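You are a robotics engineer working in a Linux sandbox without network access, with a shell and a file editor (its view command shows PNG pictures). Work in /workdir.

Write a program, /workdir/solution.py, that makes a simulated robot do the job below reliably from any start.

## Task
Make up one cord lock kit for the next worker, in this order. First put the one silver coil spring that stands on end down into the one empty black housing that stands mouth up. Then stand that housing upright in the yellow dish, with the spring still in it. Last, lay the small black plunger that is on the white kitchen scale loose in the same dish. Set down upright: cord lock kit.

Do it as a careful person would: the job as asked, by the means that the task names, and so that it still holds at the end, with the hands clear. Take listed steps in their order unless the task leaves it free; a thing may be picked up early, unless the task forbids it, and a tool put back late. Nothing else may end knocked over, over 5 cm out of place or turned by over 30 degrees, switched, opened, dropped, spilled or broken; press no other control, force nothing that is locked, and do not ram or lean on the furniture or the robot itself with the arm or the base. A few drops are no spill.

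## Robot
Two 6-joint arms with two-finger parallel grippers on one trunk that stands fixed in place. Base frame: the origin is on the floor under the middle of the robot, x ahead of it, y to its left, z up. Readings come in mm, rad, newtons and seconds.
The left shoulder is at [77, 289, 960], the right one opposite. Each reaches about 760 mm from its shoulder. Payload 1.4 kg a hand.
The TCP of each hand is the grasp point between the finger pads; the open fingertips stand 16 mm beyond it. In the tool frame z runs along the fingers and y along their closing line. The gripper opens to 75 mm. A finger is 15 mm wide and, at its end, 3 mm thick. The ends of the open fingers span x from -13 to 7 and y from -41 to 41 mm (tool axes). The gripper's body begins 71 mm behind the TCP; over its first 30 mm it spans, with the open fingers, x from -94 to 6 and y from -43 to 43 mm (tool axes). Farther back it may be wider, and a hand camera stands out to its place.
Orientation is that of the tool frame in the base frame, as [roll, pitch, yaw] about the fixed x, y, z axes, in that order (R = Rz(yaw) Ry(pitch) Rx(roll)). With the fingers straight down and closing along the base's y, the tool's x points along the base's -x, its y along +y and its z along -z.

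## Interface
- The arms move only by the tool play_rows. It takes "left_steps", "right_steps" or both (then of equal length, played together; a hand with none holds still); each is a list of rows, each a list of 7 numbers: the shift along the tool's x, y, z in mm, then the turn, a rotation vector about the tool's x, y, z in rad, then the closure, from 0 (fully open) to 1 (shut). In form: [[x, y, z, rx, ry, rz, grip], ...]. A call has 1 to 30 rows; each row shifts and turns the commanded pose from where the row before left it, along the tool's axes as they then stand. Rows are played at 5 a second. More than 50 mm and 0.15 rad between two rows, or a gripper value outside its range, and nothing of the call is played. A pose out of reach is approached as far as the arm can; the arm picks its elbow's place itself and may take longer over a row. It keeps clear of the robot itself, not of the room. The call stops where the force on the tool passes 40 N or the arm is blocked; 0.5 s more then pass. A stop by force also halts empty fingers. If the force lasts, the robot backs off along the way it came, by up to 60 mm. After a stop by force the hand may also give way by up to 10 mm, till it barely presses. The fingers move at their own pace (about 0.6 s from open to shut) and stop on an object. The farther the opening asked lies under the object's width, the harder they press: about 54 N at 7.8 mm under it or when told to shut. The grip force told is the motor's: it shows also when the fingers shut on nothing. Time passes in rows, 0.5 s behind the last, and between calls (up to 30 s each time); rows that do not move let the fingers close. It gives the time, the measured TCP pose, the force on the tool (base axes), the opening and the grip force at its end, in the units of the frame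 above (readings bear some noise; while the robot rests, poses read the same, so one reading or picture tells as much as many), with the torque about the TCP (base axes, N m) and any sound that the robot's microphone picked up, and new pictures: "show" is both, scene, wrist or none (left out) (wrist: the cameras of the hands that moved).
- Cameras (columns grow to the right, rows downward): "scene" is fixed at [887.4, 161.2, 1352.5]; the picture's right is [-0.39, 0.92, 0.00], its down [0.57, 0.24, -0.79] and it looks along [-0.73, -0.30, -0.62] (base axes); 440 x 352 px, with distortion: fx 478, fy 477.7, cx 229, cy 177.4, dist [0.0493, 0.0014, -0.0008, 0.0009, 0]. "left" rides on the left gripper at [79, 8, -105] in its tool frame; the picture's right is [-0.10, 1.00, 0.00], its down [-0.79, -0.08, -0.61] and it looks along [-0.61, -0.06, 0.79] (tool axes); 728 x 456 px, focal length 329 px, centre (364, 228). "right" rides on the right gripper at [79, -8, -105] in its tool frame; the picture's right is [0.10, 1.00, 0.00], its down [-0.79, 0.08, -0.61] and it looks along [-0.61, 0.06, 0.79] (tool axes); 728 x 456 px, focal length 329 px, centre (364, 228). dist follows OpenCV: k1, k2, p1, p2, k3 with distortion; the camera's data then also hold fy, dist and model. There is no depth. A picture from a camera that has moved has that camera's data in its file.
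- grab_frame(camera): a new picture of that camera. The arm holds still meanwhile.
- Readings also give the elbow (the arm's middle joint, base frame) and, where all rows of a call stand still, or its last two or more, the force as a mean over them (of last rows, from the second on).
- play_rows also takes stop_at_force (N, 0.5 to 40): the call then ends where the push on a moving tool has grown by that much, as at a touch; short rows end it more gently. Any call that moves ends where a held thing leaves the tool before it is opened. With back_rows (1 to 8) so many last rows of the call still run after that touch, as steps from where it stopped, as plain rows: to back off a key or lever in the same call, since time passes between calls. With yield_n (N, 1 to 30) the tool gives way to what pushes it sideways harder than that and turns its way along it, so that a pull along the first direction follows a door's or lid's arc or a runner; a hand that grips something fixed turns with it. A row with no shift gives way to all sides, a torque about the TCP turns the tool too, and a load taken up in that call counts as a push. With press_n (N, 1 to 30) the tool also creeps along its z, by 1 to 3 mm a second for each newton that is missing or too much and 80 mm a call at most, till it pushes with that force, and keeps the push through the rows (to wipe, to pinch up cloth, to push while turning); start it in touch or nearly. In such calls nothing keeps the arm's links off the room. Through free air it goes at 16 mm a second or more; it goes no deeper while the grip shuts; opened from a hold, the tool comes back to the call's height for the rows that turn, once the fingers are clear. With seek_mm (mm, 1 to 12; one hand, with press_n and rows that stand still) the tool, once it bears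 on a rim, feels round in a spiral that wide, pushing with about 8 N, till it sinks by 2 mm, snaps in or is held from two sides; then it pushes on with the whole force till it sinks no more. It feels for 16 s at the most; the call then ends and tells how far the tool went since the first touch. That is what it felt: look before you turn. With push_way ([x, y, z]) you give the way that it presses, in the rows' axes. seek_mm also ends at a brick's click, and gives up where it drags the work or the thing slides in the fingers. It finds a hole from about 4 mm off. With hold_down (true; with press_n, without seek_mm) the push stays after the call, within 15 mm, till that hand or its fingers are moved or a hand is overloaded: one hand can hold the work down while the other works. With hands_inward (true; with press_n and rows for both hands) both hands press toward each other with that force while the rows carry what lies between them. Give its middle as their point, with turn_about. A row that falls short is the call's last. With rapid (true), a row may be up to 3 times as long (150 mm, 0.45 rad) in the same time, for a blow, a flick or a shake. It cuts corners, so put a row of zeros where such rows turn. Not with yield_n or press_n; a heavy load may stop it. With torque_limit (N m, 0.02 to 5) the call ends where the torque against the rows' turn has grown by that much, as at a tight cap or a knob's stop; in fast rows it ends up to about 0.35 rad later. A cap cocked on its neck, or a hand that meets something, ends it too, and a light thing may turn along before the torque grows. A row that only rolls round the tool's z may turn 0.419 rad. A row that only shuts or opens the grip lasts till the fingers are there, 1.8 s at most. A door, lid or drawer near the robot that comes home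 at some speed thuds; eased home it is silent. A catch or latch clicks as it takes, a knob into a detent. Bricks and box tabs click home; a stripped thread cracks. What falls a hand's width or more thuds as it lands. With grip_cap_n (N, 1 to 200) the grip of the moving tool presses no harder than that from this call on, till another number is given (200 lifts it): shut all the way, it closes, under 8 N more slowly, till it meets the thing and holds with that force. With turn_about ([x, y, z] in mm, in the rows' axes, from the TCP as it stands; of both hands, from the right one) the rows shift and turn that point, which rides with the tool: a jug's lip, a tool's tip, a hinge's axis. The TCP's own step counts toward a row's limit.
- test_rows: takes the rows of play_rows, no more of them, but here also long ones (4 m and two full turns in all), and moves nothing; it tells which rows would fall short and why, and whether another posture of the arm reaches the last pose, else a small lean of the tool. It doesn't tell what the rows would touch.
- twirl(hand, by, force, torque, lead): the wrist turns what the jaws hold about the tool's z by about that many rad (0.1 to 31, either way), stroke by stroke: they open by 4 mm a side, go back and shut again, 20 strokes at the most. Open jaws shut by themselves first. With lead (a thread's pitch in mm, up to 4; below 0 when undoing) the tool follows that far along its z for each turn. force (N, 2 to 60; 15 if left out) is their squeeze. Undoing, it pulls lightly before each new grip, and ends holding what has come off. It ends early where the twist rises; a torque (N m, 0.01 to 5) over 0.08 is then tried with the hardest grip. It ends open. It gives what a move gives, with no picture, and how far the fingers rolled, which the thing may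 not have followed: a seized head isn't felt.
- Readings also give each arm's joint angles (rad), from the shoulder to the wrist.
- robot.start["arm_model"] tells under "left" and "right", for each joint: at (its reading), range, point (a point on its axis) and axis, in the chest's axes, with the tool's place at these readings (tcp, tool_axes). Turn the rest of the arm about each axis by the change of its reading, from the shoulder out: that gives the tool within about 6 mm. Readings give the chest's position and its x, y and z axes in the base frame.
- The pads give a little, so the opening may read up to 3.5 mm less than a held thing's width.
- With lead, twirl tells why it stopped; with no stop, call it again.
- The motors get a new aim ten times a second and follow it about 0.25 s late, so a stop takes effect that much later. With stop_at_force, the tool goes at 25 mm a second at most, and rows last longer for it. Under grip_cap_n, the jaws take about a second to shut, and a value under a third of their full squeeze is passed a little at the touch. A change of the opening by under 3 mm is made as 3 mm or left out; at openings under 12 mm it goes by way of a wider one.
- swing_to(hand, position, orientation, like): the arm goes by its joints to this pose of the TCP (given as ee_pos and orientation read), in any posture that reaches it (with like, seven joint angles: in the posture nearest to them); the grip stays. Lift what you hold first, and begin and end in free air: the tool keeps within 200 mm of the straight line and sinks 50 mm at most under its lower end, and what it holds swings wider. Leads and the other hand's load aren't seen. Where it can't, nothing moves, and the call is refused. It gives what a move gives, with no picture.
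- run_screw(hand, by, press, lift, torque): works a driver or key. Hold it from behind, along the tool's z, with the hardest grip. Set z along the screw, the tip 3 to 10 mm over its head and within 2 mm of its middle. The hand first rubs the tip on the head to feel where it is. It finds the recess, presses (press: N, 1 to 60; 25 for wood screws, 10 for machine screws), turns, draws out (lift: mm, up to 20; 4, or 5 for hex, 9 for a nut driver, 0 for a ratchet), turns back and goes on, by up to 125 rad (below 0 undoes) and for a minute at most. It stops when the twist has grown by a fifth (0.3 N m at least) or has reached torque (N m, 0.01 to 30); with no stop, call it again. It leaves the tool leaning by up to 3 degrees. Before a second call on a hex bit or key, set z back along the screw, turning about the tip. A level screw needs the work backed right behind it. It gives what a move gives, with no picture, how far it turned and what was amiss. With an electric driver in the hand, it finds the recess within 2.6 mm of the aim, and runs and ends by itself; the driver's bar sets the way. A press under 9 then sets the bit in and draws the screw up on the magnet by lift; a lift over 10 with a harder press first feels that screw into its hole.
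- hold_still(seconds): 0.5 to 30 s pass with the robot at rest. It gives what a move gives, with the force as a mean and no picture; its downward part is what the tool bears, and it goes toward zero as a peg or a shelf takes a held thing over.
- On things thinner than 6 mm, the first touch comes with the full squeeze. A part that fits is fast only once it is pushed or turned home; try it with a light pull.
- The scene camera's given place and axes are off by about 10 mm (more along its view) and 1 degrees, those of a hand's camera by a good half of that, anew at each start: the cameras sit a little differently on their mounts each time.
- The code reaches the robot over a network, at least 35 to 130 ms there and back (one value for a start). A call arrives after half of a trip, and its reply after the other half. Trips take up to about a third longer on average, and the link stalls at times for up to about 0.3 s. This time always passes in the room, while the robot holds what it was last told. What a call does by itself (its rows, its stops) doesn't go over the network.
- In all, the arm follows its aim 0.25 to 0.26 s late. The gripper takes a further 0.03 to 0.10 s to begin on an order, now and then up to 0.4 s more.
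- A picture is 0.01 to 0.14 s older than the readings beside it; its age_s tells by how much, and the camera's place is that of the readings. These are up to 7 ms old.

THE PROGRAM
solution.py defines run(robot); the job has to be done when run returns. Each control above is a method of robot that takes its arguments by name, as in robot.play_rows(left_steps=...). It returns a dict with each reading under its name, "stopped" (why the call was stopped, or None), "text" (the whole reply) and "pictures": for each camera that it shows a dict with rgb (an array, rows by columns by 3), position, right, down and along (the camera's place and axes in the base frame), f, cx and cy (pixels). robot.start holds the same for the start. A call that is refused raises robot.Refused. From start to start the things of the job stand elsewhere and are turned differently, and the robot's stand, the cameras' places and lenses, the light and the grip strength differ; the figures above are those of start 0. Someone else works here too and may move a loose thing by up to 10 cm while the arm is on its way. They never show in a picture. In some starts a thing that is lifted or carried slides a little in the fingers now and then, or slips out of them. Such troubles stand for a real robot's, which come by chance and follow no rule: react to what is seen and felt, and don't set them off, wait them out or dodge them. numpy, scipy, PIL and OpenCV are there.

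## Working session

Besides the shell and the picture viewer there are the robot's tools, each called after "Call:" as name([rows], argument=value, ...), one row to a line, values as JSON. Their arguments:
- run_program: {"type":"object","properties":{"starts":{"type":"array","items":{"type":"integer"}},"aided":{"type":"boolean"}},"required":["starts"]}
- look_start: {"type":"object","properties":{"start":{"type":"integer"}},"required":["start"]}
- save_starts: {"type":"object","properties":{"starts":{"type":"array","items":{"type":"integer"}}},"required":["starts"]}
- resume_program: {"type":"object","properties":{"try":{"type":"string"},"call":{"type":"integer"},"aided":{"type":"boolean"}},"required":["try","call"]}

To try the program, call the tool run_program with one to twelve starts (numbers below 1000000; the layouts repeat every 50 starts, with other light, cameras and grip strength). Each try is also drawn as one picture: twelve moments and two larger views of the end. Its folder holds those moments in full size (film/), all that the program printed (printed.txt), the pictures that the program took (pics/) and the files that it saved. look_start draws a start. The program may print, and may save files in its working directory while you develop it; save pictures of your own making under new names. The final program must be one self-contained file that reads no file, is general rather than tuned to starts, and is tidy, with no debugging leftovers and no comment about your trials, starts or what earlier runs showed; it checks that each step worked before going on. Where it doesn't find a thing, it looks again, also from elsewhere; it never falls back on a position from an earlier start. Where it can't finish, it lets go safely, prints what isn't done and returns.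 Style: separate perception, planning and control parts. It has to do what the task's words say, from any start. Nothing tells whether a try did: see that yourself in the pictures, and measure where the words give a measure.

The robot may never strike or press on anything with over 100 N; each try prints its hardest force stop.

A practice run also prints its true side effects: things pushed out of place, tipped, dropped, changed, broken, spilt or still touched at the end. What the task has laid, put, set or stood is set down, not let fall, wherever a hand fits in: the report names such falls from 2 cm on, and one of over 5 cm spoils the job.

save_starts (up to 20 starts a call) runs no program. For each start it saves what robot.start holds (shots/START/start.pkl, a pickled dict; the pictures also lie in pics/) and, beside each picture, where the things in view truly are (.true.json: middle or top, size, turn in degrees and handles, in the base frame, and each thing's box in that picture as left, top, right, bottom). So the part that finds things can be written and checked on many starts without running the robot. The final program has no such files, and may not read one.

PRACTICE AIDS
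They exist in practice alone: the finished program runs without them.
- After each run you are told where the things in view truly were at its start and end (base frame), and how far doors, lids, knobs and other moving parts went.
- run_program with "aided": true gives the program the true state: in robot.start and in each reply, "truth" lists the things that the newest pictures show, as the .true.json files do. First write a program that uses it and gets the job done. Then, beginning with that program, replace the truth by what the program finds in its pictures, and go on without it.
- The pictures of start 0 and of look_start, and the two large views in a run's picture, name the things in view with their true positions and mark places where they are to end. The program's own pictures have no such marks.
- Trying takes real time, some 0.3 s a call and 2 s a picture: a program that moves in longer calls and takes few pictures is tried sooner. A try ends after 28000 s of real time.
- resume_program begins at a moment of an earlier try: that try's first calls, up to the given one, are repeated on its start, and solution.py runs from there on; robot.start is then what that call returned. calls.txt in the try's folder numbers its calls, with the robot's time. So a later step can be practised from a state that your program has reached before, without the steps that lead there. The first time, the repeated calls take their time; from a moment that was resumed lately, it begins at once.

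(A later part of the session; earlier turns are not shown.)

```bash
cd /workdir && cat src/f_job.py
```

```text
# ---------------------------------------------------------------- control: looking

class Lookout:
    """Moves the hands' cameras about to calibrate them and to find things."""

    CALIBRATION_VIEWS = ((190, 0, 12, 0), (150, -45, 0, 0), (110, -45, 20, 10), (100, 0, 5, -12), (150, 45, 0, 0),
                         (110, 40, 20, 0), (150, 0, 30, 12), (120, -20, 8, 0), (120, 20, 15, -8), (170, -30, 5, 8))
    SWEEP = ((380, 170), (560, 170), (520, -20), (380, 350))
    AROUND = np.array([(0, 0), (-70, 60), (-70, -60), (70, 0)])

    def __init__(self, robot):
        self.robot, self.world = robot, World(robot.start)
        self.arms = {hand: Arm(robot, hand, self.world) for hand in HANDS}
        self.first_views = [View(robot.start["pictures"]["scene"])] + [self.world.view(hand, robot.start) for hand in HANDS]
        self.active, self.calibrated = None, set()

    def place(self, name):
        return self.world.place(self.world.things[name])

    def activate(self, hand):
        """That arm, with the other one out of its way."""
        for other in HANDS:
            if other != hand and self.active in (None, other):
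                self.arms[other].park()
        self.active = hand
        return self.arms[hand]

    def use(self, hand):
        if hand not in self.calibrated:
            self.calibrate(hand)
        return self.activate(hand)

    def overviews(self, hands, near=None):
        """Sets of wide views from high up: of the surroundings of a place, or else of the whole table."""
        if near is None:
            yield self.first_views
        for hand in hands:
            side = 1 if hand == "left" else -1
            for x, y in np.array(self.SWEEP) * [1, side] if near is None else near[:2] + self.AROUND:
                pose = look_pose(self.world, hand, np.array([x, y, self.world.table]), 240, lead=0.3, least_height=OVER_ALL)
                if pose is not None:
                    self.activate(hand).travel(*pose, OVER_ALL)
                    yield [self.arms[hand].look()]
        if self.active and not self.arms[self.active].held:
            self.arms[self.active].park()
        yield [View(self.robot.grab_frame(camera="scene")["pictures"]["scene"])]

    def calibrate(self, hand):
        """Look at the scale from several poses, with the fingers standing out against it."""
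        world = self.world
        if "scale" in world.things and self.calibrate_over_scale(self.activate(hand)):
            return
        for views in self.overviews(HANDS):
            for pose in (locate_scale(view, world.table) for view in views):
                if pose is not None:
                    world.expect("scale", pose, pose[2])
                    if self.calibrate_over_scale(self.activate(hand)):
                        return
        raise Trouble("the scale was not found")

    def calibrate_over_scale(self, arm):
        world, good, fingers = self.world, 0, [0, 0]
        for k, (distance, *angles) in enumerate(self.CALIBRATION_VIEWS):
            pose = look_pose(world, arm.hand, self.place("scale") + SCALE_TOP * UP, distance, *np.radians(angles), -0.06)
            if pose is None:
                continue
            arm.spread((50, 34, 60)[k % 3])
            arm.travel(*pose, 100)
            view = arm.look()
            view.finger_edges = find_fingers(view, 12 if min(fingers) else 40)
            for edges in view.finger_edges:
                fingers[int(edges.points[0, 1] > 0)] += 1
            edges = find_scale(view, world.table, world.things["scale"].pose)
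            if edges is not None:
                world.note(view, "scale", edges)
                good += 1
            world.adjust(view, 4)
            dbg("cal", arm.hand, k, good, fingers, world.things["scale"].pose, world.table)  #DBG
            if good >= 7 and min(fingers) >= 3 or k >= 3 and not good:
                break
        if good >= 3 and min(fingers) >= 1:
            self.calibrated.add(arm.hand)
        return arm.hand in self.calibrated

    def sight(self, arm, name, within=130.0, bearing=False):
        """Take a picture and find a thing within some mm of where it was; tells whether it was found.

        With bearing, the fingertips bear on the table beside it.
        """
        world, view = self.world, arm.look()
        place = self.place(name)
        if name == "dish":
            edges = find_dish(view, world.table, place)
        elif name == "plunger":
            scale = world.support(place)[0] == "scale" and find_scale(view, world.table, world.things["scale"].pose)
            if scale:
                world.note(view, "scale", scale)
            edges = find_plunger(view, place, within, world.dark_things())
        else:
            thing, flat = world.things[name], unit(view.camera.p - place - HOUSING_TOP * UP)[2] < 0.42
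            edges = track_housing(view, place, thing.pose[2]) if name == "housing" and thing.seen and flat else None
            edges = edges or find_upright(view, name, place, within)
        if edges is not None:
            dbg("see", name, edges.place - place, round(np.degrees(edges.yaw)), getattr(view, "dbg", 0), *(["glint", float(glint_in_mouth(view, edges.place, edges.yaw))] if name == "housing" else []))  #DBG
            world.note(view, name, edges)
        else: dbg("see", name, "NOT FOUND", getattr(view, "dbg", 0))  #DBG
        if bearing and world.things[name].seen:
            view.bears_beside, world.things[name].felt_by = world.things[name], arm.hand
        world.adjust(view)
        self.view = view
        return edges is not None

    def inspect(self, arm, name, within=130.0):
        """Look at a thing from afar and then from near; tells whether it is there."""
        arm.spread(40)
        views = [(110, 0), (90, 0.4), (90, -0.4)] if name == "dish" else [(100, 0), (45, 0.7), (45, -0.7), (45, 0)]
        found = 0
        for k, (distance, swing) in enumerate(views):
            if k == 0 and self.world.things[name].seen and name != "dish":
                distance = 60
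            pose = look_pose(self.world, arm.hand, self.place(name) + 20 * UP, distance, swing, lead=0.15)
            if pose is None:
                continue
            arm.travel(*pose)
            found += self.sight(arm, name, within)
            if found >= 2 and self.world.things[name].seen >= (2 if name == "dish" else 3) or k == 1 and not found:
                break
        return min(found, self.world.things[name].seen) >= 2

    def spring_inside(self, arm):
        """Look steeply into the housing along its long side, from where its cord hole doesn't glint."""
        for distance, swing in ((45, 0.0), (80, 0.3), (80, -0.3)):
            swing += off_line(self.world, arm.hand)
            pose = look_pose(self.world, arm.hand, self.place("housing") + 20 * UP, distance, swing, lead=0.3)
            if pose is None:
                continue
            arm.travel(*pose)
            if self.sight(arm, "housing"):
                place, yaw = self.place("housing"), self.world.things["housing"].pose[2]
                along = abs(unit((self.view.camera.p - place) * [1, 1, 0]) @ heading(yaw)) > 0.75
                if along and glint_in_mouth(self.view, place, yaw) > 1.45:
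                    return True
        return False

    def free_spot(self, hand):
        """The nearest place for the housing that a picture shows to be bare, or None."""
        arm, spots = self.use(hand), work_spots(self.world, hand)
        while spots:
            pose = look_pose(self.world, hand, spots[0], 110, lead=0.3)
            if pose is not None:
                arm.travel(*pose)
                view = arm.look()
                for spot in spots:
                    if is_bare(view, spot):
                        return spot
            spots = [spot for spot in spots if np.linalg.norm(spot - spots[0]) > 70]
        return None

    def leads(self, name, views):
        """Places where these views may show a thing, likeliest first."""
        table = self.world.table
        if name == "dish":
            return [edges.place for edges in (find_dish(view, table) for view in views) if edges is not None]
        found = [spot for view in views for spot in spots(view, table, name == "spring")]
        return [place for _, place in sorted(found, key=lambda spot: -spot[0])
                if place[0] > 200 and self.world.support(place)[0] != "scale"]

    def locate(self, name, hand=None):
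        """Find a thing from near: where it was last, else by following the leads in wider views."""
        world, tried = self.world, []
        last = self.place(name) if name in world.things else None
        if last is not None and self.inspect(self.use(hand or self.hand_for(last)), name):
            return
        for views in self.overviews([hand] if hand else HANDS if last is None else [self.active], last):
            for place in self.leads(name, views)[:4]:
                chosen = hand or self.hand_for(place)
                if (world.kinematics[chosen].distance(place) > (800 if name == "dish" else 660)
                        or any(np.linalg.norm(place - p) < 25 for p in tried)
                        or last is not None and np.linalg.norm(place - last) > 200):
                    continue
                tried.append(place)
                arm = self.use(chosen)
                world.expect(name, place)
                if self.inspect(arm, name, 70):
                    return
        world.things.pop(name, None)
        raise Trouble(f"the {name} was not found")

    def hand_for(self, place):
        if self.active and self.world.kinematics[self.active].distance(place) < 600:
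            return self.active
        return nearest_hands(self.world, place)[0]


# ---------------------------------------------------------------- control: the job

class Held:
    """A thing between the fingers: its foot's place and its axes in the tool frame, and where it was taken."""

    def __init__(self, name, place, yaw, p, R):
        self.name, self.origin = name, (place, R)
        self.foot, self.axes = R.T @ (place - p) * [1, 0, 1], R.T @ turn(yaw * UP)
        self.shown_off = None


class Job(Lookout):
    GRIP_FORCE = {"spring": 7, "housing": 14, "plunger": 12}
    HELD_WIDTH = {"spring": (3.5, 7.5), "housing": (7.5, 13.5), "plunger": (6.0, 22.0)}

    def __init__(self, robot):
        super().__init__(robot)
        self.inserted = self.loaded = False
        self.pull_left = LONGEST_PULL

    def watch(self, arm, thing, bearing=False):
        """Look at a thing that should not have moved; tells whether it was seen."""
        seen = self.sight(arm, thing.name, bearing=bearing)
        if self.world.things[thing.name] is not thing:
            raise Trouble(f"the {thing.name} is no longer where it was")
        return seen

    def straddle(self, grasp, heights):
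        """Bring the open fingers down astride a thing through these heights over the hold, looking on the way."""
        arm, thing, unseen = self.use(grasp.hand), self.world.things[grasp.name], 0
        arm.spread(grasp.opening)
        p, R = grasp.pose(self.world.place(thing))
        arm.travel(p + 40 * UP, R)
        for height in heights:
            unseen = 0 if self.watch(arm, thing) else unseen + 1
            if unseen > 1:
                raise Trouble(f"the {thing.name} is no longer in view")
            arm.move(*grasp.pose(self.world.place(thing) + height * UP), 4, settle=True)
        return arm

    def feel_table(self, arm, grasp):
        """Lower the fingers astride a thing till they touch the table, to know how high it is there."""
        world, thing = self.world, self.world.things[grasp.name]
        foot = world.place(thing)
        if grasp.room(world, foot - (arm.tip() - foot)[2] * UP) < 1.5:
            return
        for depth in (6, 12):
            arm.shift((foot[2] - depth - arm.tip()[2]) * UP, 2.0, joints=arm.IN_PLANE)
            dbg("feel", grasp.name, (arm.tip() - foot)[2], np.array(arm.reply[arm.hand + "_contact_force"]))  #DBG
            if (arm.tip() - foot)[2] > 3.5 - depth:
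                self.watch(arm, thing, bearing=True)
                dbg("felt", thing.pose[3], world.table, world.place(thing) - foot)  #DBG
                break
        for other in (world.things["spring"], world.things["housing"]):
            if not other.felt_by:
                other.pose[3] = thing.pose[3]

    def take(self, grasp):
        """Close in on a thing and grip it."""
        world, name, thing = self.world, grasp.name, self.world.things[grasp.name]
        over = 2.0 if name == "plunger" else 0.0
        arm = self.straddle(grasp, (22, 9, over))
        if name == "spring" and not thing.felt_by:
            self.feel_table(arm, grasp)
            arm.move(*grasp.pose(self.place(name)), 4, settle=True)
        for slack in np.linspace(1, 1.8, 8):
            self.watch(arm, thing)
            p, R = grasp.pose(self.place(name) + over * UP)
            miss = (p - arm.pose()[0]) @ turn(grasp.yaw * UP)
            dbg("take", name, "miss", miss)  #DBG
            if (np.abs(miss) < slack * np.array([1.2, 0.8, 0.7] if name == "spring" else [1.5, 0.8, 1.5])).all():
                break
            arm.move(p, R, 4, settle=True)
        else:
            raise Trouble(f"the fingers did not come to rest at the {name}")
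        if name == "plunger":
            arm.shift((miss[2] - 2.5) * UP, 1, settle=True, joints=arm.IN_PLANE)
            self.watch(arm, thing)
            dbg("take", name, "miss", grasp.pose(self.place(name))[0] - arm.pose()[0])  #DBG
        held = Held(name, self.place(name), thing.pose[2], *arm.pose())
        tru(arm)  #DBG
        arm.grip(self.GRIP_FORCE[name])
        dbg("gripped", name, arm.opening, arm.reply[arm.hand + "_finger_force"], held.foot)  #DBG
        least, most = self.HELD_WIDTH[name]
        if not least < arm.opening < most or name == "spring" and not self.spring_stayed(arm, held):
            arm.open(grasp.opening)
            world.expect(name, self.place(name), thing.pose[2])
            raise Trouble(f"the grip did not get the {name} right")
        arm.held = held
        del world.things[name]
        return arm

    def spring_stayed(self, arm, held):
        """Whether the closing fingers have left the spring where it stood."""
        before = spring_slide(self.view, held.foot, held.axes)
        held.shown_off = spring_slide(arm.look(), held.foot, held.axes)
        dbg("stayed", before, held.shown_off); tru(arm)  #DBG
        moved = 0.0 if None in (before, held.shown_off) else held.shown_off - before
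        held.foot = held.foot + [0.4 * moved, 0, 0]
        return abs(moved) < 2.2

    def lift(self, arm):
        arm.shift((self.world.table + CARRY_HEIGHT - arm.foot()[2]) * UP, 10, tolerance=15)
        arm.look(); tru(arm)  #DBG

    def set_down(self, arm, place, R, opening, feel=True):
        """Lower the held thing to a place and on till it bears, let go and draw the hand up."""
        arm.carry(place + 8 * UP, R, 6, settle=True)
        for depth in (0, 3, 6, 9) if feel else (0,):
            arm.carry(place - depth * UP, R, 4)
            dbg("set", arm.foot() - place)  #DBG
            if (arm.foot() - place)[2] > 3.5 - depth:
                break
        held, foot, axes = arm.held, arm.foot(), arm.pose()[1] @ arm.held.axes
        dbg("set", foot - place); arm.look(); tru(arm)  #DBG
        arm.open(opening)
        arm.look(); tru(arm)  #DBG
        self.world.expect(held.name, foot, np.arctan2(axes[1, 0], axes[0, 0]))
        arm.shift(30 * UP, 8)

    def line_up_housing(self, hand, spot=None):
        """Stand the housing on a spot, or where it is, with its long side pointing along that hand's arm."""
        plan = plan_turn(self.world, hand, self.place("housing") if spot is None else spot)
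        if plan is None:
            raise Trouble("the housing is out of reach")
        grasp, R = plan
        dbg("TURN", grasp.hand, np.degrees([grasp.pitch, off_line(self.world, hand)]), spot)  #DBG
        if grasp.hand != self.active:
            self.locate("housing", grasp.hand)
        arm = self.take(grasp)
        if spot is None:
            spot = np.r_[arm.foot()[:2], self.world.table]
            arm.shift(9 * UP, 5)
            arm.carry(spot + 9 * UP, R, 8)
        else:
            self.lift(arm)
            arm.carry(spot + CARRY_HEIGHT * UP, R, 22)
        self.set_down(arm, spot, R, 22)
        self.locate("housing", hand)

    def spring_into_housing(self):
        world = self.world
        self.locate("spring")
        hand = nearest_hands(world, self.place("spring"), self.place("housing"))[0]
        if hand != self.active:
            self.locate("spring", hand)
            self.locate("housing", hand)
        awkward = world.kinematics[hand].distance(self.place("housing")) > UPRIGHT_REACH or not plan_spring(world, hand)
        spot = self.free_spot(hand) if awkward else None
        if spot is not None or abs(off_line(world, hand)) > 0.2:
            self.line_up_housing(hand, spot)
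        grasp = plan_spring(world, hand)
        if grasp is None:
            raise Trouble("the spring is out of reach")
        dbg("SPRING", grasp.hand, np.degrees([grasp.pitch, off_line(world, hand)]))  #DBG
        beside = Grasp(hand, "housing", along_housing(world, hand), grasp.pitch, HOUSING_WAYS[0][1])
        if not world.things["housing"].felt_by and beside.room(world, self.place("housing")) > 3:
            self.feel_table(self.straddle(beside, (20, 0)), beside)
            self.arms[hand].shift(30 * UP, 8)
        arm = self.take(grasp)
        self.lift(arm)
        for _ in range(5):
            if self.insert(arm, self.over_housing(arm, grasp)):
                self.inserted = True
                world.expect("housing", self.place("housing"), world.things["housing"].pose[2])
                return
        raise Trouble("the spring did not go into the housing")

    def over_housing(self, arm, grasp):
        """Carry the held spring to over the housing, wherever that now is; gives the hand's axes."""
        world = self.world
        for _ in range(3):
            housing, R = world.things["housing"], grasp.turned(along_housing(world, arm.hand))
            arm.carry(np.r_[housing.pose[:2], world.table + CARRY_HEIGHT], R, 22)
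            if not self.sight(arm, "housing"):
                self.locate("housing", arm.hand)
            elif world.things["housing"] is housing:
                return R
            world.things["housing"].pose[3] = housing.pose[3]
        raise Trouble("the housing doesn't stay in view")

    def hover(self, arm, R):
        """Bring the held spring to rest right over the mouth; tells whether it got there."""
        housing = self.world.things["housing"]
        seen = housing.seen
        arm.carry(self.place("housing") + (HOUSING_TOP + 12) * UP, R, 4, settle=True)
        for slack in np.linspace(1, 2, 12):
            along, across, height = self.aim_spring(arm)
            if not 3.5 < height < 8.5 or abs(along) > 1.2 * slack or abs(across) > 1.5:
                arm.carry(self.place("housing") + (HOUSING_TOP + 6) * UP, R, 4, settle=True)
            elif abs(across) > 0.2 * slack:
                arm.sidestep(across)
            else:
                return self.world.things["housing"] is housing and housing.seen > seen
        return False

    def sink(self, arm, beyond, depth, least):
        """Take the held spring's foot to a depth in the housing; tells whether it is in line and that deep at least."""
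        outward = heading(arm.kinematics.bearing(arm.foot()))
        for more in (0.0, 1.0):
            along, _, height = self.spring_offset(arm)
            arm.shift((beyond - along) * outward - (height + depth + more) * UP, 2.0, joints=arm.IN_PLANE)
            dragged = self.spring_offset(arm)[0]
            along, _, height = self.aim_spring(arm)
            in_line = max(abs(dragged - beyond), abs(along - beyond)) < 1.9
            if not in_line or not least - 1.2 < -height < least:
                break
        return in_line and -height >= least

    def insert(self, arm, R):
        """Lower the held spring into the mouth and past the ledge in it, and let go; tells whether it went in."""
        for beyond in (0.0, -0.7, 0.7, 0.0, -1.3, 1.3) if self.hover(arm, R) else ():
            if not self.sink(arm, beyond, 4.5, 2.8):
                break
            if self.sink(arm, beyond, SPRING_HOLD, SPRING_HOLD - 1.4):
                arm.open(15)
                arm.look(); tru(arm)  #DBG
                arm.shift(30 * UP, 8)
                return True
        arm.shift((12 - self.spring_offset(arm)[2]) * UP, 3, joints=arm.IN_PLANE)
        return False

    def spring_offset(self, arm):
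        """The held spring's foot from the mouth: how far beyond it, to its right and over it."""
        R, off = arm.pose()[1], arm.foot() - self.place("housing") - HOUSING_TOP * UP
        return -off @ unit(R[:, 0] * [1, 1, 0]), -off @ unit(R[:, 1] * [1, 1, 0]), off[2]

    def aim_spring(self, arm):
        """Look at the held spring and the mouth beyond it; gives the spring's offset."""
        world, view, held = self.world, arm.look(), arm.held
        if self.spring_offset(arm)[2] > 3:
            slide = spring_slide(view, held.foot, held.axes)
            dbg("  slide", slide, held.shown_off)  #DBG
        mask = np.zeros(view.grey.shape, np.uint8)
        fill_hull(mask, view.tool_camera.project(held.foot + SHAPES["spring"] @ held.axes.T))
        clear = view.clear * (1 - cv2.dilate(mask, disc(3)))
        edges = trace_mouth(view, self.place("housing"), world.things["housing"].pose[2], clear)
        dbg("  mouth", None if edges is None else (edges.place - self.place("housing"), len(edges.points)))  #DBG
        if edges is not None:
            world.note(view, "housing", edges)
        world.adjust(view)
        dbg("aim", np.array(self.spring_offset(arm))); tru(arm)  #DBG
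        return self.spring_offset(arm)

    def draw_dish_nearer(self, hand, p, R, pull):
        """Take the dish by its near rim and slide it a little toward the robot."""
        dbg("PULL", hand, pull)  #DBG
        arm, dish = self.use(hand), self.world.things["dish"]
        rim = p - self.place("dish")
        arm.spread(32)
        arm.travel(p - 45 * R[:, 2], R)
        for back in (30, 0):
            if not self.sight(arm, "dish") or self.world.things["dish"] is not dish:
                raise Trouble("the dish is no longer where it was")
            arm.move(self.place("dish") + rim - back * R[:, 2], R, 8, settle=True)
        arm.look(); tru(arm)  #DBG
        arm.open(9)
        arm.look(); tru(arm); dbg(arm.opening)  #DBG
        arm.shift(pull, 5)
        arm.look(); tru(arm)  #DBG
        arm.open(32)
        arm.shift(-30 * R[:, 2], 8)
        before = self.place("dish")
        self.world.expect("dish", before + pull)
        self.locate("dish", hand)
        self.pull_left -= np.linalg.norm(self.place("dish") - before)
        tru(arm); dbg("left", self.pull_left)  #DBG

    def over_dish(self, arm, grasp, spot_for):
        """Carry the held thing to over its spot in the dish; gives that spot and the hand's axes."""
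        checked = None
        for _ in range(4):
            dish, found = self.world.things["dish"], spot_for(self.world, grasp)
            if found is None:
                break
            spot, R = found
            arm.carry(np.r_[spot[:2], self.world.table + OVER_RIM], R, 22)
            tru(arm)  #DBG
            before = self.place("dish")
            if not self.sight(arm, "dish") and dish is not checked:
                self.locate("dish", arm.hand)
                checked = self.world.things["dish"]
            elif self.world.things["dish"] is dish:
                return spot + self.place("dish") - before, R
        raise Trouble("no spot in the dish is in reach")

    def housing_into_dish(self):
        world = self.world
        self.locate("dish")
        hands = nearest_hands(world, self.place("dish"))
        if not serves_dish(world, hands[0], PITCHES[-2]):
            plan = plan_pull(world, self.pull_left) if self.pull_left > 10 else None
            if plan is not None:
                return self.draw_dish_nearer(*plan)
            if not serves_dish(world, hands[0], PITCHES[-1]):
                raise Trouble("the dish is out of reach")
        grasp = plan_housing(world, hands)
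        if grasp is None:
            return self.line_up_housing(hands[0])
        dbg("HOUSING", grasp.hand, np.degrees([grasp.pitch, off_line(world, grasp.hand)]))  #DBG
        if grasp.hand != self.active:
            self.locate("dish", grasp.hand)
        self.locate("housing", grasp.hand)
        grasp = plan_housing(world, [grasp.hand]) or grasp
        arm = self.take(grasp)
        self.lift(arm)
        self.set_down(arm, *self.over_dish(arm, grasp, housing_spot), 21)

    def plunger_into_dish(self):
        grasp = plan_plunger(self.world)
        if grasp is None:
            raise Trouble("no hand reaches both the plunger and the dish")
        dbg("PLUNGER", grasp.hand, np.degrees(grasp.pitch), grasp.opening)  #DBG
        if grasp.hand != self.active:
            self.locate("plunger", grasp.hand)
        arm = self.take(grasp)
        self.lift(arm)
        self.set_down(arm, *self.over_dish(arm, grasp, plunger_spot), arm.opening + 7, False)

    def in_dish(self, name):
        return self.world.support(self.place(name))[0] == "dish"

    def next_step(self):
        """Look at how the work stands; gives the step to do, or None if all is done."""
        self.locate("housing")
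        if self.inserted and not self.loaded:
            self.inserted = self.loaded = self.spring_inside(self.arms[self.active])
        if not self.loaded:
            return self.spring_into_housing
        if not self.in_dish("housing"):
            return self.housing_into_dish
        if "plunger" not in self.world.things:
            self.world.expect("plunger", self.place("scale"))
        self.locate("plunger")
        return None if self.in_dish("plunger") else self.plunger_into_dish

    def recover(self):
        """Stand whatever the hand still holds back where it was taken, and draw the hand up."""
        arm = self.arms[self.active]
        if arm.held and arm.opening < EMPTY:
            self.world.expect(arm.held.name, arm.foot())
            arm.open(20)
        if arm.stopped:
            arm.regain()
        if arm.held:
            place, R = arm.held.origin
            arm.shift(max(self.world.table + OVER_RIM - arm.foot()[2], 0) * UP, 10, tolerance=np.inf)
            arm.carry(np.r_[place[:2], self.world.table + OVER_RIM], R, 22)
            self.set_down(arm, place, R, arm.opening + 10)
        arm.rise(60)

    def work(self):
        """Do step after step, and try again after a trouble; gives what is left undone, or None."""
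        troubles = []
        for _ in range(16):
            try:
                if self.active:
                    self.recover()
                if len(troubles) >= 6:
                    break
                step = self.next_step()
                if step is None:
                    return None
                step()
            except (Trouble, self.robot.Refused) as trouble:
                troubles.append(str(trouble))
                dbg("TROUBLE", trouble); print(len(_REC), trouble)  #DBG
                self.arms[self.active].look(); tru(self.arms[self.active])  #DBG
                if "not found" in str(trouble): break  #DBG
        return troubles[-1] if troubles else "the steps did not hold"


def run(robot):
    job = Job(robot)
    trouble = job.work()
    if trouble:
        print("Not done:", trouble)
    job.arms[job.active].park()
```

```bash
cd /workdir && cat src/e_arm.py src/d_plan.py
```

```text
# ---------------------------------------------------------------- control: one arm

EMPTY = 3.0


class Arm:
    """Moves a hand to true poses, making up for the calibrated errors and the joints' friction."""

    FRICTION = np.array([0.003, 0.012, 0.007, 0.005, 0.005, 0.005])
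    FINEST = np.array([0.0015, 0.0008, 0.001, 0.002, 0.004, 0.004])
    SHAKE = np.outer(np.linspace(1.5, 0.3, 24) * np.cos(np.arange(24) * 2 * np.pi / 3),
                     [0.005, 0.016, -0.016, 0.013, 0.007, 0.007])
    ALL, IN_PLANE, LAST = np.array([[1, 1, 1, 1, 1, 1], [0, 1, 1, 1, 0, 0], [0, 0, 0, 0, 0, 1]], bool)

    def __init__(self, robot, hand, world):
        self.robot, self.hand, self.world = robot, hand, world
        self.kinematics = world.kinematics[hand]
        self.bias, self.play, self.droop = np.zeros((3, 6))
        self.read(robot.start)
        self.way, self.settled = np.zeros((2, 6))
        self.take_aim()
        self.closure, self.held, self.stopped = 0.0, None, False

    def take_aim(self):
        """Take the arm to be commanded to where it rests."""
        self.aim = self.joints + self.droop
        self.command = self.kinematics.forward(self.aim)

    def regain(self):
        """After a stop, go up a little and find out anew where the arm is commanded to."""
        droop, self.stopped = self.droop, False
        self.shift(20 * UP, 5, settle=True, tolerance=np.inf)
        self.droop = droop
        self.take_aim()

    def read(self, reply):
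        self.reply, self.opening = reply, reply[self.hand + "_width"]
        R = Rotation.from_euler("xyz", reply[self.hand + "_orientation"]).as_matrix()
        near = np.array(reply[self.hand + "_joint angles"])[Kinematics.JOINTS]
        p = np.array(reply[self.hand + "_ee_pos"], float)
        self.joints = self.kinematics.inverse(p, R, near, -0.1, -0.1)[0] + self.bias

    def error(self, joints):
        return self.world.joint_errors(self.hand, self.kinematics.gravity(joints)) + self.play

    def pose(self):
        return self.kinematics.forward(self.joints + self.error(self.joints))

    def foot(self):
        """Where the held thing's foot is."""
        p, R = self.pose()
        return p + R @ self.held.foot

    def tip(self):
        """Where the lowest corner of the fingertips is."""
        return lowest_tip(*self.pose(), self.opening)

    def look(self):
        self.reply = {**self.reply, **self.robot.grab_frame(camera=self.hand)}
        view = self.world.view(self.hand, self.reply, self.play)
        self.bias = self.bias + 0.5 * (view.joints - self.joints)
        self.joints, self.play = view.joints, view.play
        return view

    def move(self, p, R, pace=35.0, settle=False, joints=ALL, tolerance=5.0):
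        """Go straight to a pose with these joints, by pace mm a row; with settle, precisely."""
        start, axes = self.pose()
        spin = rotvec(axes.T @ R)
        count = int(np.ceil(max(np.linalg.norm(p - start) / pace, np.linalg.norm(spin) / 0.11, 1)))
        if np.linalg.norm(p - start) > 60:
            self.play = np.zeros(6)
        q, path = self.joints, []
        for share in np.arange(1, count + 1) / count:
            true, miss = self.kinematics.inverse(start + share * (p - start), axes @ turn(share * spin),
                                                 q + self.error(q), 0.08, 0.3)
            q = true - self.error(true)
            path.append(q)
        if miss > tolerance:
            raise Trouble(f"the {self.hand} hand can't reach {np.round(p)}")
        (self.settle if settle else self.follow)(path, joints)
        dbg("  mv", self.hand[0], len(path), settle, "lag", (self.aim - self.joints) * 1e3, "miss", (self.pose()[0] - p) @ turn(self.kinematics.bearing(p) * UP))  #DBG

    def shift(self, by, pace=35.0, **options):
        p, R = self.pose()
        self.move(p + by, R, pace, **options)

    def carry(self, place, R, pace, settle=False):
        """Take the held thing's foot to a place."""
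        self.move(place - R @ self.held.foot, R, pace, settle)

    def sidestep(self, by):
        """Move the fingertips along their closing line with the last joint alone, which is the finest."""
        lever = self.kinematics.jacobian(self.joints)[:3, 5] @ self.kinematics.forward(self.joints)[1][:, 1]
        self.settle([self.joints + self.LAST * by / lever], self.LAST)

    def follow(self, path, joints):
        """Play a path of joint readings. Each joint's aim leads it by its friction."""
        way, last, aims = self.way, self.joints, []
        for q in path:
            moves = np.abs(q - last) > self.FINEST
            way, last = np.where(moves, np.sign(q - last), way), np.where(moves, q, last)
            aims.append(last + self.droop + way * self.FRICTION)
        self.send(np.where(joints, aims, self.aim), rest=4)
        self.way = np.where(joints, way, self.way)

    def settle(self, path, joints):
        """Play a path with a dying tremor, which leaves the joints in the middle of their friction's dead band."""
        aims = np.vstack([path, path[-1] + self.SHAKE, path[-1]]) + self.droop
        self.send(np.where(joints, aims, self.aim))
        self.way, self.settled = np.where(joints, 0.0, self.way), self.settled + joints
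        self.droop = self.droop + joints * (self.aim - self.joints - self.droop) / np.minimum(self.settled + 0.5, 5)

    def send(self, aims, rest=1, **options):
        rows = []
        for aim in aims:
            shift, spin = self.step_to(aim)
            parts = 1 + int(max(np.linalg.norm(shift) / 46, np.linalg.norm(spin) / 0.14, np.abs(aim - self.aim).max() / 0.15))
            rows += [self.row_to(q) for q in np.linspace(self.aim, aim, parts + 1)[1:]]
            self.aim = aim
        rows += [[0.0] * 6 + [self.closure]] * rest
        for end in range((len(rows) - 1) % 30 + 1, len(rows) + 1, 30):
            self.read(self.robot.play_rows(**{self.hand + "_steps": rows[max(end - 30, 0):end]}, **options))
            if self.reply["stopped"] or "out of reach" in self.reply["text"]:
                self.take_aim()
                self.stopped = True
                raise Trouble(f"the {self.hand} arm was stopped: {self.reply['stopped'] or 'out of reach'}")
        if self.held and self.opening < EMPTY:
            raise Trouble(f"the {self.held.name} is not in the hand")

    def step_to(self, q):
        (p, R), (to, axes) = self.command, self.kinematics.forward(q)
        return R.T @ (to - p), rotvec(R.T @ axes)

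    def row_to(self, q):
        """The next row, in round figures that the robot follows exactly."""
        (p, R), (shift, spin) = self.command, self.step_to(q)
        shift, spin = np.round(shift, 1), np.radians(np.round(np.degrees(spin), 2))
        self.command = p + R @ shift, R @ turn(spin)
        return [*map(float, shift), *map(float, spin), self.closure]

    def spread(self, opening):
        """Set empty fingers to an opening with the next move."""
        if not self.held:
            self.closure = 1 - opening / 75

    def open(self, opening):
        self.held = None
        self.spread(opening)
        self.send([self.aim])

    def grip(self, force):
        self.closure = 1.0
        self.send([self.aim] * 2, grip_cap_n=force)

    def rise(self, height):
        """Go straight up till the fingertips are that high over the table."""
        missing = self.world.table + height - self.tip()[2]
        if missing > 6:
            self.shift(missing * UP, 20, tolerance=np.inf)

    def travel(self, p, R, height=58.0):
        """Go to a pose, passing at least that high over the table."""
        self.rise(height)
        lack = self.world.table + height - (p + TIP * R[:, 2])[2]
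        if lack > 6:
            self.move(p + lack * UP, R, tolerance=np.inf)
        self.move(p, R)

    def park(self):
        side = np.sign(self.kinematics.shoulder[1])
        self.travel(np.r_[self.kinematics.shoulder[:2] + [220, side * 90], self.world.table + 240], tool_axes(side * 0.3), 100)


# ---------------------------------------------------------------- planning

class Trouble(Exception):
    """A step that could not be done."""


CAMERA = np.array([79.0, 0.0, -105.0])
CARRY_HEIGHT, OVER_RIM, OVER_ALL = 45.0, 54.0, 215.0
UPRIGHT_REACH, LONGEST_PULL, SPRING_HOLD = 450.0, 41.0, 11.5
PITCHES = np.radians(np.arange(0, 49, 3))
WIDTHS = {"spring": 5.0, "housing": 11.0, "plunger": 10.0}
SPRING_WAYS = [(swing, 18.0) for swing in np.radians([0, 25, -25, 50, -50, 75, -75, 100, -100])]
HOUSING_WAYS = [(0.0, 25.0)]
PLUNGER_WAYS = [(0.0, 23.0)], [(0.96, 31.0), (-0.96, 31.0), (np.pi / 2, 33.0)]


def box(x, y, z):
    return np.array(np.meshgrid(x, y, z)).reshape(3, -1).T


def hand_points(opening):
    """Points on the fingers, the gripper's body and the camera, in the tool frame."""
    depths = np.array([16, 11, 6, 1, -4, -12, -20, -32, -45, -68])
    thick = np.interp(-depths, [-16, 4, 45, 68], [3, 6.5, 27, 31])
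    back = np.interp(-depths, [-16, 4, 68], [-5, -23, -70])
    one = np.vstack([np.c_[6 + (back - 6) * k, thick * j, depths] for k, j in ((0, 0), (0, 1), (0.5, 0.8), (1, 0), (1, 0.5))])
    return np.vstack([finger(one, -1, opening), finger(one, 1, opening),
                      box([6, -44, -94], [-43, 0, 43], [-71, -101]), CAMERA + box([-12, 12], [-22, 0, 22], [-14, 8])])


def clearance(world, points, names):
    """How near the points come to these things, in mm."""
    nearest = 100.0
    for thing in (world.things[name] for name in names if name in world.things):
        x, y, z = ((points - world.place(thing)) @ turn(thing.pose[2] * UP)).T
        if thing.name == "dish":
            radius = np.hypot(x, y)
            inner = ((z - DISH_FLOOR) * 23 - (radius - 32) * 30) / np.hypot(23, 30)
            gap = np.where((radius < 55) & (z < DISH_RIM), inner,
                           np.hypot(np.maximum(np.abs(radius - 57.5) - 2.5, 0), np.maximum(z - DISH_RIM, 0)))
        else:
            half, top = {"scale": (np.array(SCALE_SIZE) / 2, SCALE_TOP), "spring": ((3, 3), SPRING_LENGTH),
                         "housing": ((9.5, 6), HOUSING_TOP), "plunger": ((10, 6), PLUNGER_HEIGHT)}[thing.name]
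            gap = np.linalg.norm(np.maximum([np.abs(x) - half[0], np.abs(y) - half[1], z - top], 0), axis=0)
        nearest = min(nearest, gap.min())
    return nearest


class Grasp:
    """A hand's hold on a thing: the hand's axes, and the place of the thing's foot in the tool frame."""

    def __init__(self, hand, name, yaw, pitch, opening):
        self.hand, self.name, self.yaw, self.pitch, self.opening = hand, name, yaw, pitch, opening
        lean = np.sin(pitch)
        point, height = {
            "spring": ([0.5 + 5 * lean, 0.0, TIP], SPRING_HOLD + (5.5 - 5 * lean) * lean),
            "housing": ([0.0, 0.0, 9.0], 16.0),
            "plunger": ([0.5 + 4 * lean, 0.0, 13.5], 0.6 + 2.5 * np.cos(pitch) + (5.5 - 4 * lean) * lean),
        }[name]
        self.axes = self.turned(yaw)
        self.foot = point - height * self.axes[2]

    def turned(self, yaw):
        return tool_axes(yaw, self.pitch)

    def pose(self, foot, R=None):
        R = self.axes if R is None else R
        return foot - R @ self.foot, R

    def room(self, world, foot, R=None, names=None, opening=None):
        """The hand's clearance from the other things with the held one's foot at a place."""
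        p, R = self.pose(foot, R)
        names = names or set(world.things) - {self.name, world.support(foot)[0]}
        return clearance(world, p + hand_points(opening or self.opening) @ R.T, names)

    def reaches(self, world, foot, R=None):
        p, R = self.pose(foot, R)
        lift = max(world.table + CARRY_HEIGHT + 5 - foot[2], 30)
        bend = np.interp(np.arccos(min(-R[2, 2], 1)), PITCHES[[-5, -1]], [0.6, 0.35])
        return all(world.kinematics[self.hand].posture(p + z * UP, R, bend=bend) is not None for z in (0.0, lift))


def facing(yaw, bearing):
    """The two headings along an axis, the one nearer to the bearing first."""
    near = bearing + wrap(yaw - bearing, np.pi)
    return near, near - np.sign(near - bearing) * np.pi


def nearest_hands(world, *places):
    return sorted(HANDS, key=lambda hand: max(world.kinematics[hand].distance(p) for p in places))


def look_pose(world, hand, target, distance, swing=0.0, pitch=0.0, roll=0.0, lead=0.0, least_height=50.0):
    """A pose from which the camera sees target about that far beyond the fingertips.

    With lead (rad) the target shows that far clear of the fingers.
    """
    kinematics = world.kinematics[hand]
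    camera = world.mounts[hand][0] + world.errors[hand][World.SHIFT]
    sight = turn([0, lead, 0]) @ unit(np.array([6.0, 0, TIP]) - camera)
    for more in np.radians(np.arange(0, 61, 4)):
        for farther in (0, 40, 80):
            for yaw in kinematics.bearing(target) + swing * np.array([1, 0.5]):
                R = tool_axes(yaw, pitch + more) @ turn([roll, 0, 0])
                p = target - R @ (camera + sight * (141 + distance + farther))
                low = (p + hand_points(75) @ R.T)[:, 2].min()
                if pitch + more < 0.8 and low > world.table + least_height and kinematics.posture(p, R) is not None:
                    return p, R
    return None


def holds(world, hands, name, ways, least_room=3.0):
    """The holds on a thing that are in reach and clear of the others, the steepest first.

    Each way is a turn from the thing's own axis and the opening that it needs.
    """
    thing = world.things[name]
    foot = world.place(thing)
    for pitch in PITCHES:
        for hand in hands:
            bearing = world.kinematics[hand].bearing(foot)
            for swing, opening in ways:
                for yaw in [bearing + swing] if name == "spring" else facing(thing.pose[2] + swing, bearing):
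                    grasp = Grasp(hand, name, yaw, pitch, opening)
                    room = min(grasp.room(world, foot, opening=width) for width in (opening, WIDTHS[name]))
                    if abs(yaw - bearing) < 1.9 and room > least_room and grasp.reaches(world, foot):
                        yield grasp


def off_line(world, hand):
    """By how much the housing's long side is turned from the line to that hand's shoulder."""
    housing = world.things["housing"]
    return wrap(housing.pose[2] - world.kinematics[hand].bearing(housing.pose), np.pi)


def work_spots(world, hand):
    """Places round the housing, nearest first, where that hand has room to work with its fingers straight down."""
    spots = world.place(world.things["housing"]) + np.vstack([ring(radius, 0, 24) for radius in range(30, 181, 15)])
    return [spot for spot in spots if spot[0] > 300 and 300 < world.kinematics[hand].distance(spot) < UPRIGHT_REACH - 20
            and clearance(world, spot[None], ["spring", "scale", "dish"]) > 45]


def plan_turn(world, hand, spot):
    """A hold with which the housing can be stood on a spot in line with that hand's arm, and the hand's axes there."""
    for holder in sorted(HANDS, key=lambda other: other != hand):
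        for grasp in holds(world, [holder], "housing", HOUSING_WAYS):
            yaw = facing(world.kinematics[hand].bearing(spot), world.kinematics[holder].bearing(spot))[0]
            if all(grasp.room(world, spot, R) > 2 and grasp.reaches(world, spot, R)
                   for R in map(grasp.turned, np.linspace(yaw, grasp.yaw, 4))):
                return grasp, grasp.turned(yaw)
    return None


def plan_spring(world, hand):
    """A hold on the spring that also reaches the housing's mouth."""
    mouth = world.place(world.things["housing"]) + HOUSING_TOP * UP
    for least_room in (6.0, 1.5):
        for grasp in holds(world, [hand], "spring", SPRING_WAYS, least_room):
            if grasp.reaches(world, mouth - 10 * UP, grasp.turned(world.kinematics[hand].bearing(mouth))):
                return grasp
    return None


def along_housing(world, hand):
    """The heading of the housing's long side that points away from that hand's shoulder."""
    return world.kinematics[hand].bearing(world.things["housing"].pose) + off_line(world, hand)


def dish_floor(world):
    return world.place(world.things["dish"]) + DISH_FLOOR * UP


def housing_spot(world, grasp):
    """Where in the dish the housing is stood, to one side, and the hand's axes there."""
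    bearing = world.kinematics[grasp.hand].bearing(dish_floor(world))
    return dish_floor(world) + turn(bearing * UP) @ [-4 - 14 * np.sin(grasp.pitch), -14.0, 0], grasp.turned(bearing)


def serves_dish(world, hand, pitch):
    grasp = Grasp(hand, "housing", 0.0, pitch, 0.0)
    return grasp.reaches(world, *housing_spot(world, grasp))


def plan_housing(world, hands):
    """A hold on the housing with which it can be stood in the dish."""
    return next((grasp for grasp in holds(world, hands, "housing", HOUSING_WAYS)
                 if grasp.reaches(world, *housing_spot(world, grasp))), None)


def plunger_spot(world, grasp):
    """The place in the dish, farthest from all, where a held plunger is laid and the hand's axes there, or None."""
    floor = dish_floor(world)
    bearing, opening = world.kinematics[grasp.hand].bearing(floor), grasp.opening - 6
    pitches = [pitch for pitch in PITCHES[PITCHES >= grasp.pitch]
               if grasp.reaches(world, floor - 22 * heading(bearing), tool_axes(bearing, pitch))]
    for lift in (1.0, 8.0):
        for pitch in pitches[:5]:
            height, options = lift + PLUNGER_LENGTH / 2 * np.sin(pitch - grasp.pitch), []
            for spot in floor + np.vstack([ring(radius, height, count) for radius, count in ((22, 24), (18, 16), (14, 8))]):
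                for swing in np.radians([0, 20, -20]):
                    R = tool_axes(bearing + swing, pitch)
                    room = min(grasp.room(world, spot, R, ["housing"], opening) - 3,
                               grasp.room(world, spot + 3 * UP, R, ["dish", "scale"], opening) + 2,
                               clearance(world, spot + ring(10.0, 3, 12), ["housing"]) - 3)
                    options.append((room - abs(swing), spot, R))
            for room, spot, R in sorted(options, key=lambda option: -option[0]):
                if room > (5 if lift < 2 and pitch < pitches[:5][-1] else 2) and grasp.reaches(world, spot, R):
                    return spot, R
    return None


def plan_plunger(world):
    """A hold on the plunger with which it can be laid in the dish: across its width where that can be."""
    for ways in PLUNGER_WAYS:
        for hand in nearest_hands(world, dish_floor(world)):
            grasp = next(holds(world, [hand], "plunger", ways), None)
            if grasp and plunger_spot(world, grasp):
                return grasp
    return None


def plan_pull(world, longest):
    """A hand, its pose astride the dish's near rim, and a short pull that brings the dish nearer."""
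    dish = world.place(world.things["dish"])
    body = dish + np.vstack([SHAPES["dish"], ring(54.0, SCALE_TOP)])
    others, options = set(world.things) - {"dish"}, []
    for hand in HANDS:
        kinematics = world.kinematics[hand]
        bearing = kinematics.bearing(dish)
        toward_scale = np.sign(np.cross(heading(bearing), world.place(world.things["scale"]) - dish)[2])
        for pitch in PITCHES:
            R = tool_axes(bearing, pitch) @ turn([0, 0, -toward_scale * np.pi / 2])
            p = dish + DISH_RIM * UP - (DISH_RADIUS - 2) * heading(bearing) - 6 * R[:, 2]
            if kinematics.posture(p, R) is None or clearance(world, p + hand_points(30) @ R.T, others) < 4:
                continue
            for way in bearing + np.radians(np.arange(120, 241, 15)):
                for length in longest * np.array([1, 0.75, 0.5]):
                    if min(clearance(world, body + k * length * heading(way), others) for k in (0.5, 1)) > 5:
                        options.append((kinematics.distance(dish + length * heading(way)), hand, p, R, length * heading(way)))
            break
    return min(options, key=lambda option: option[0])[1:] if options else None
```

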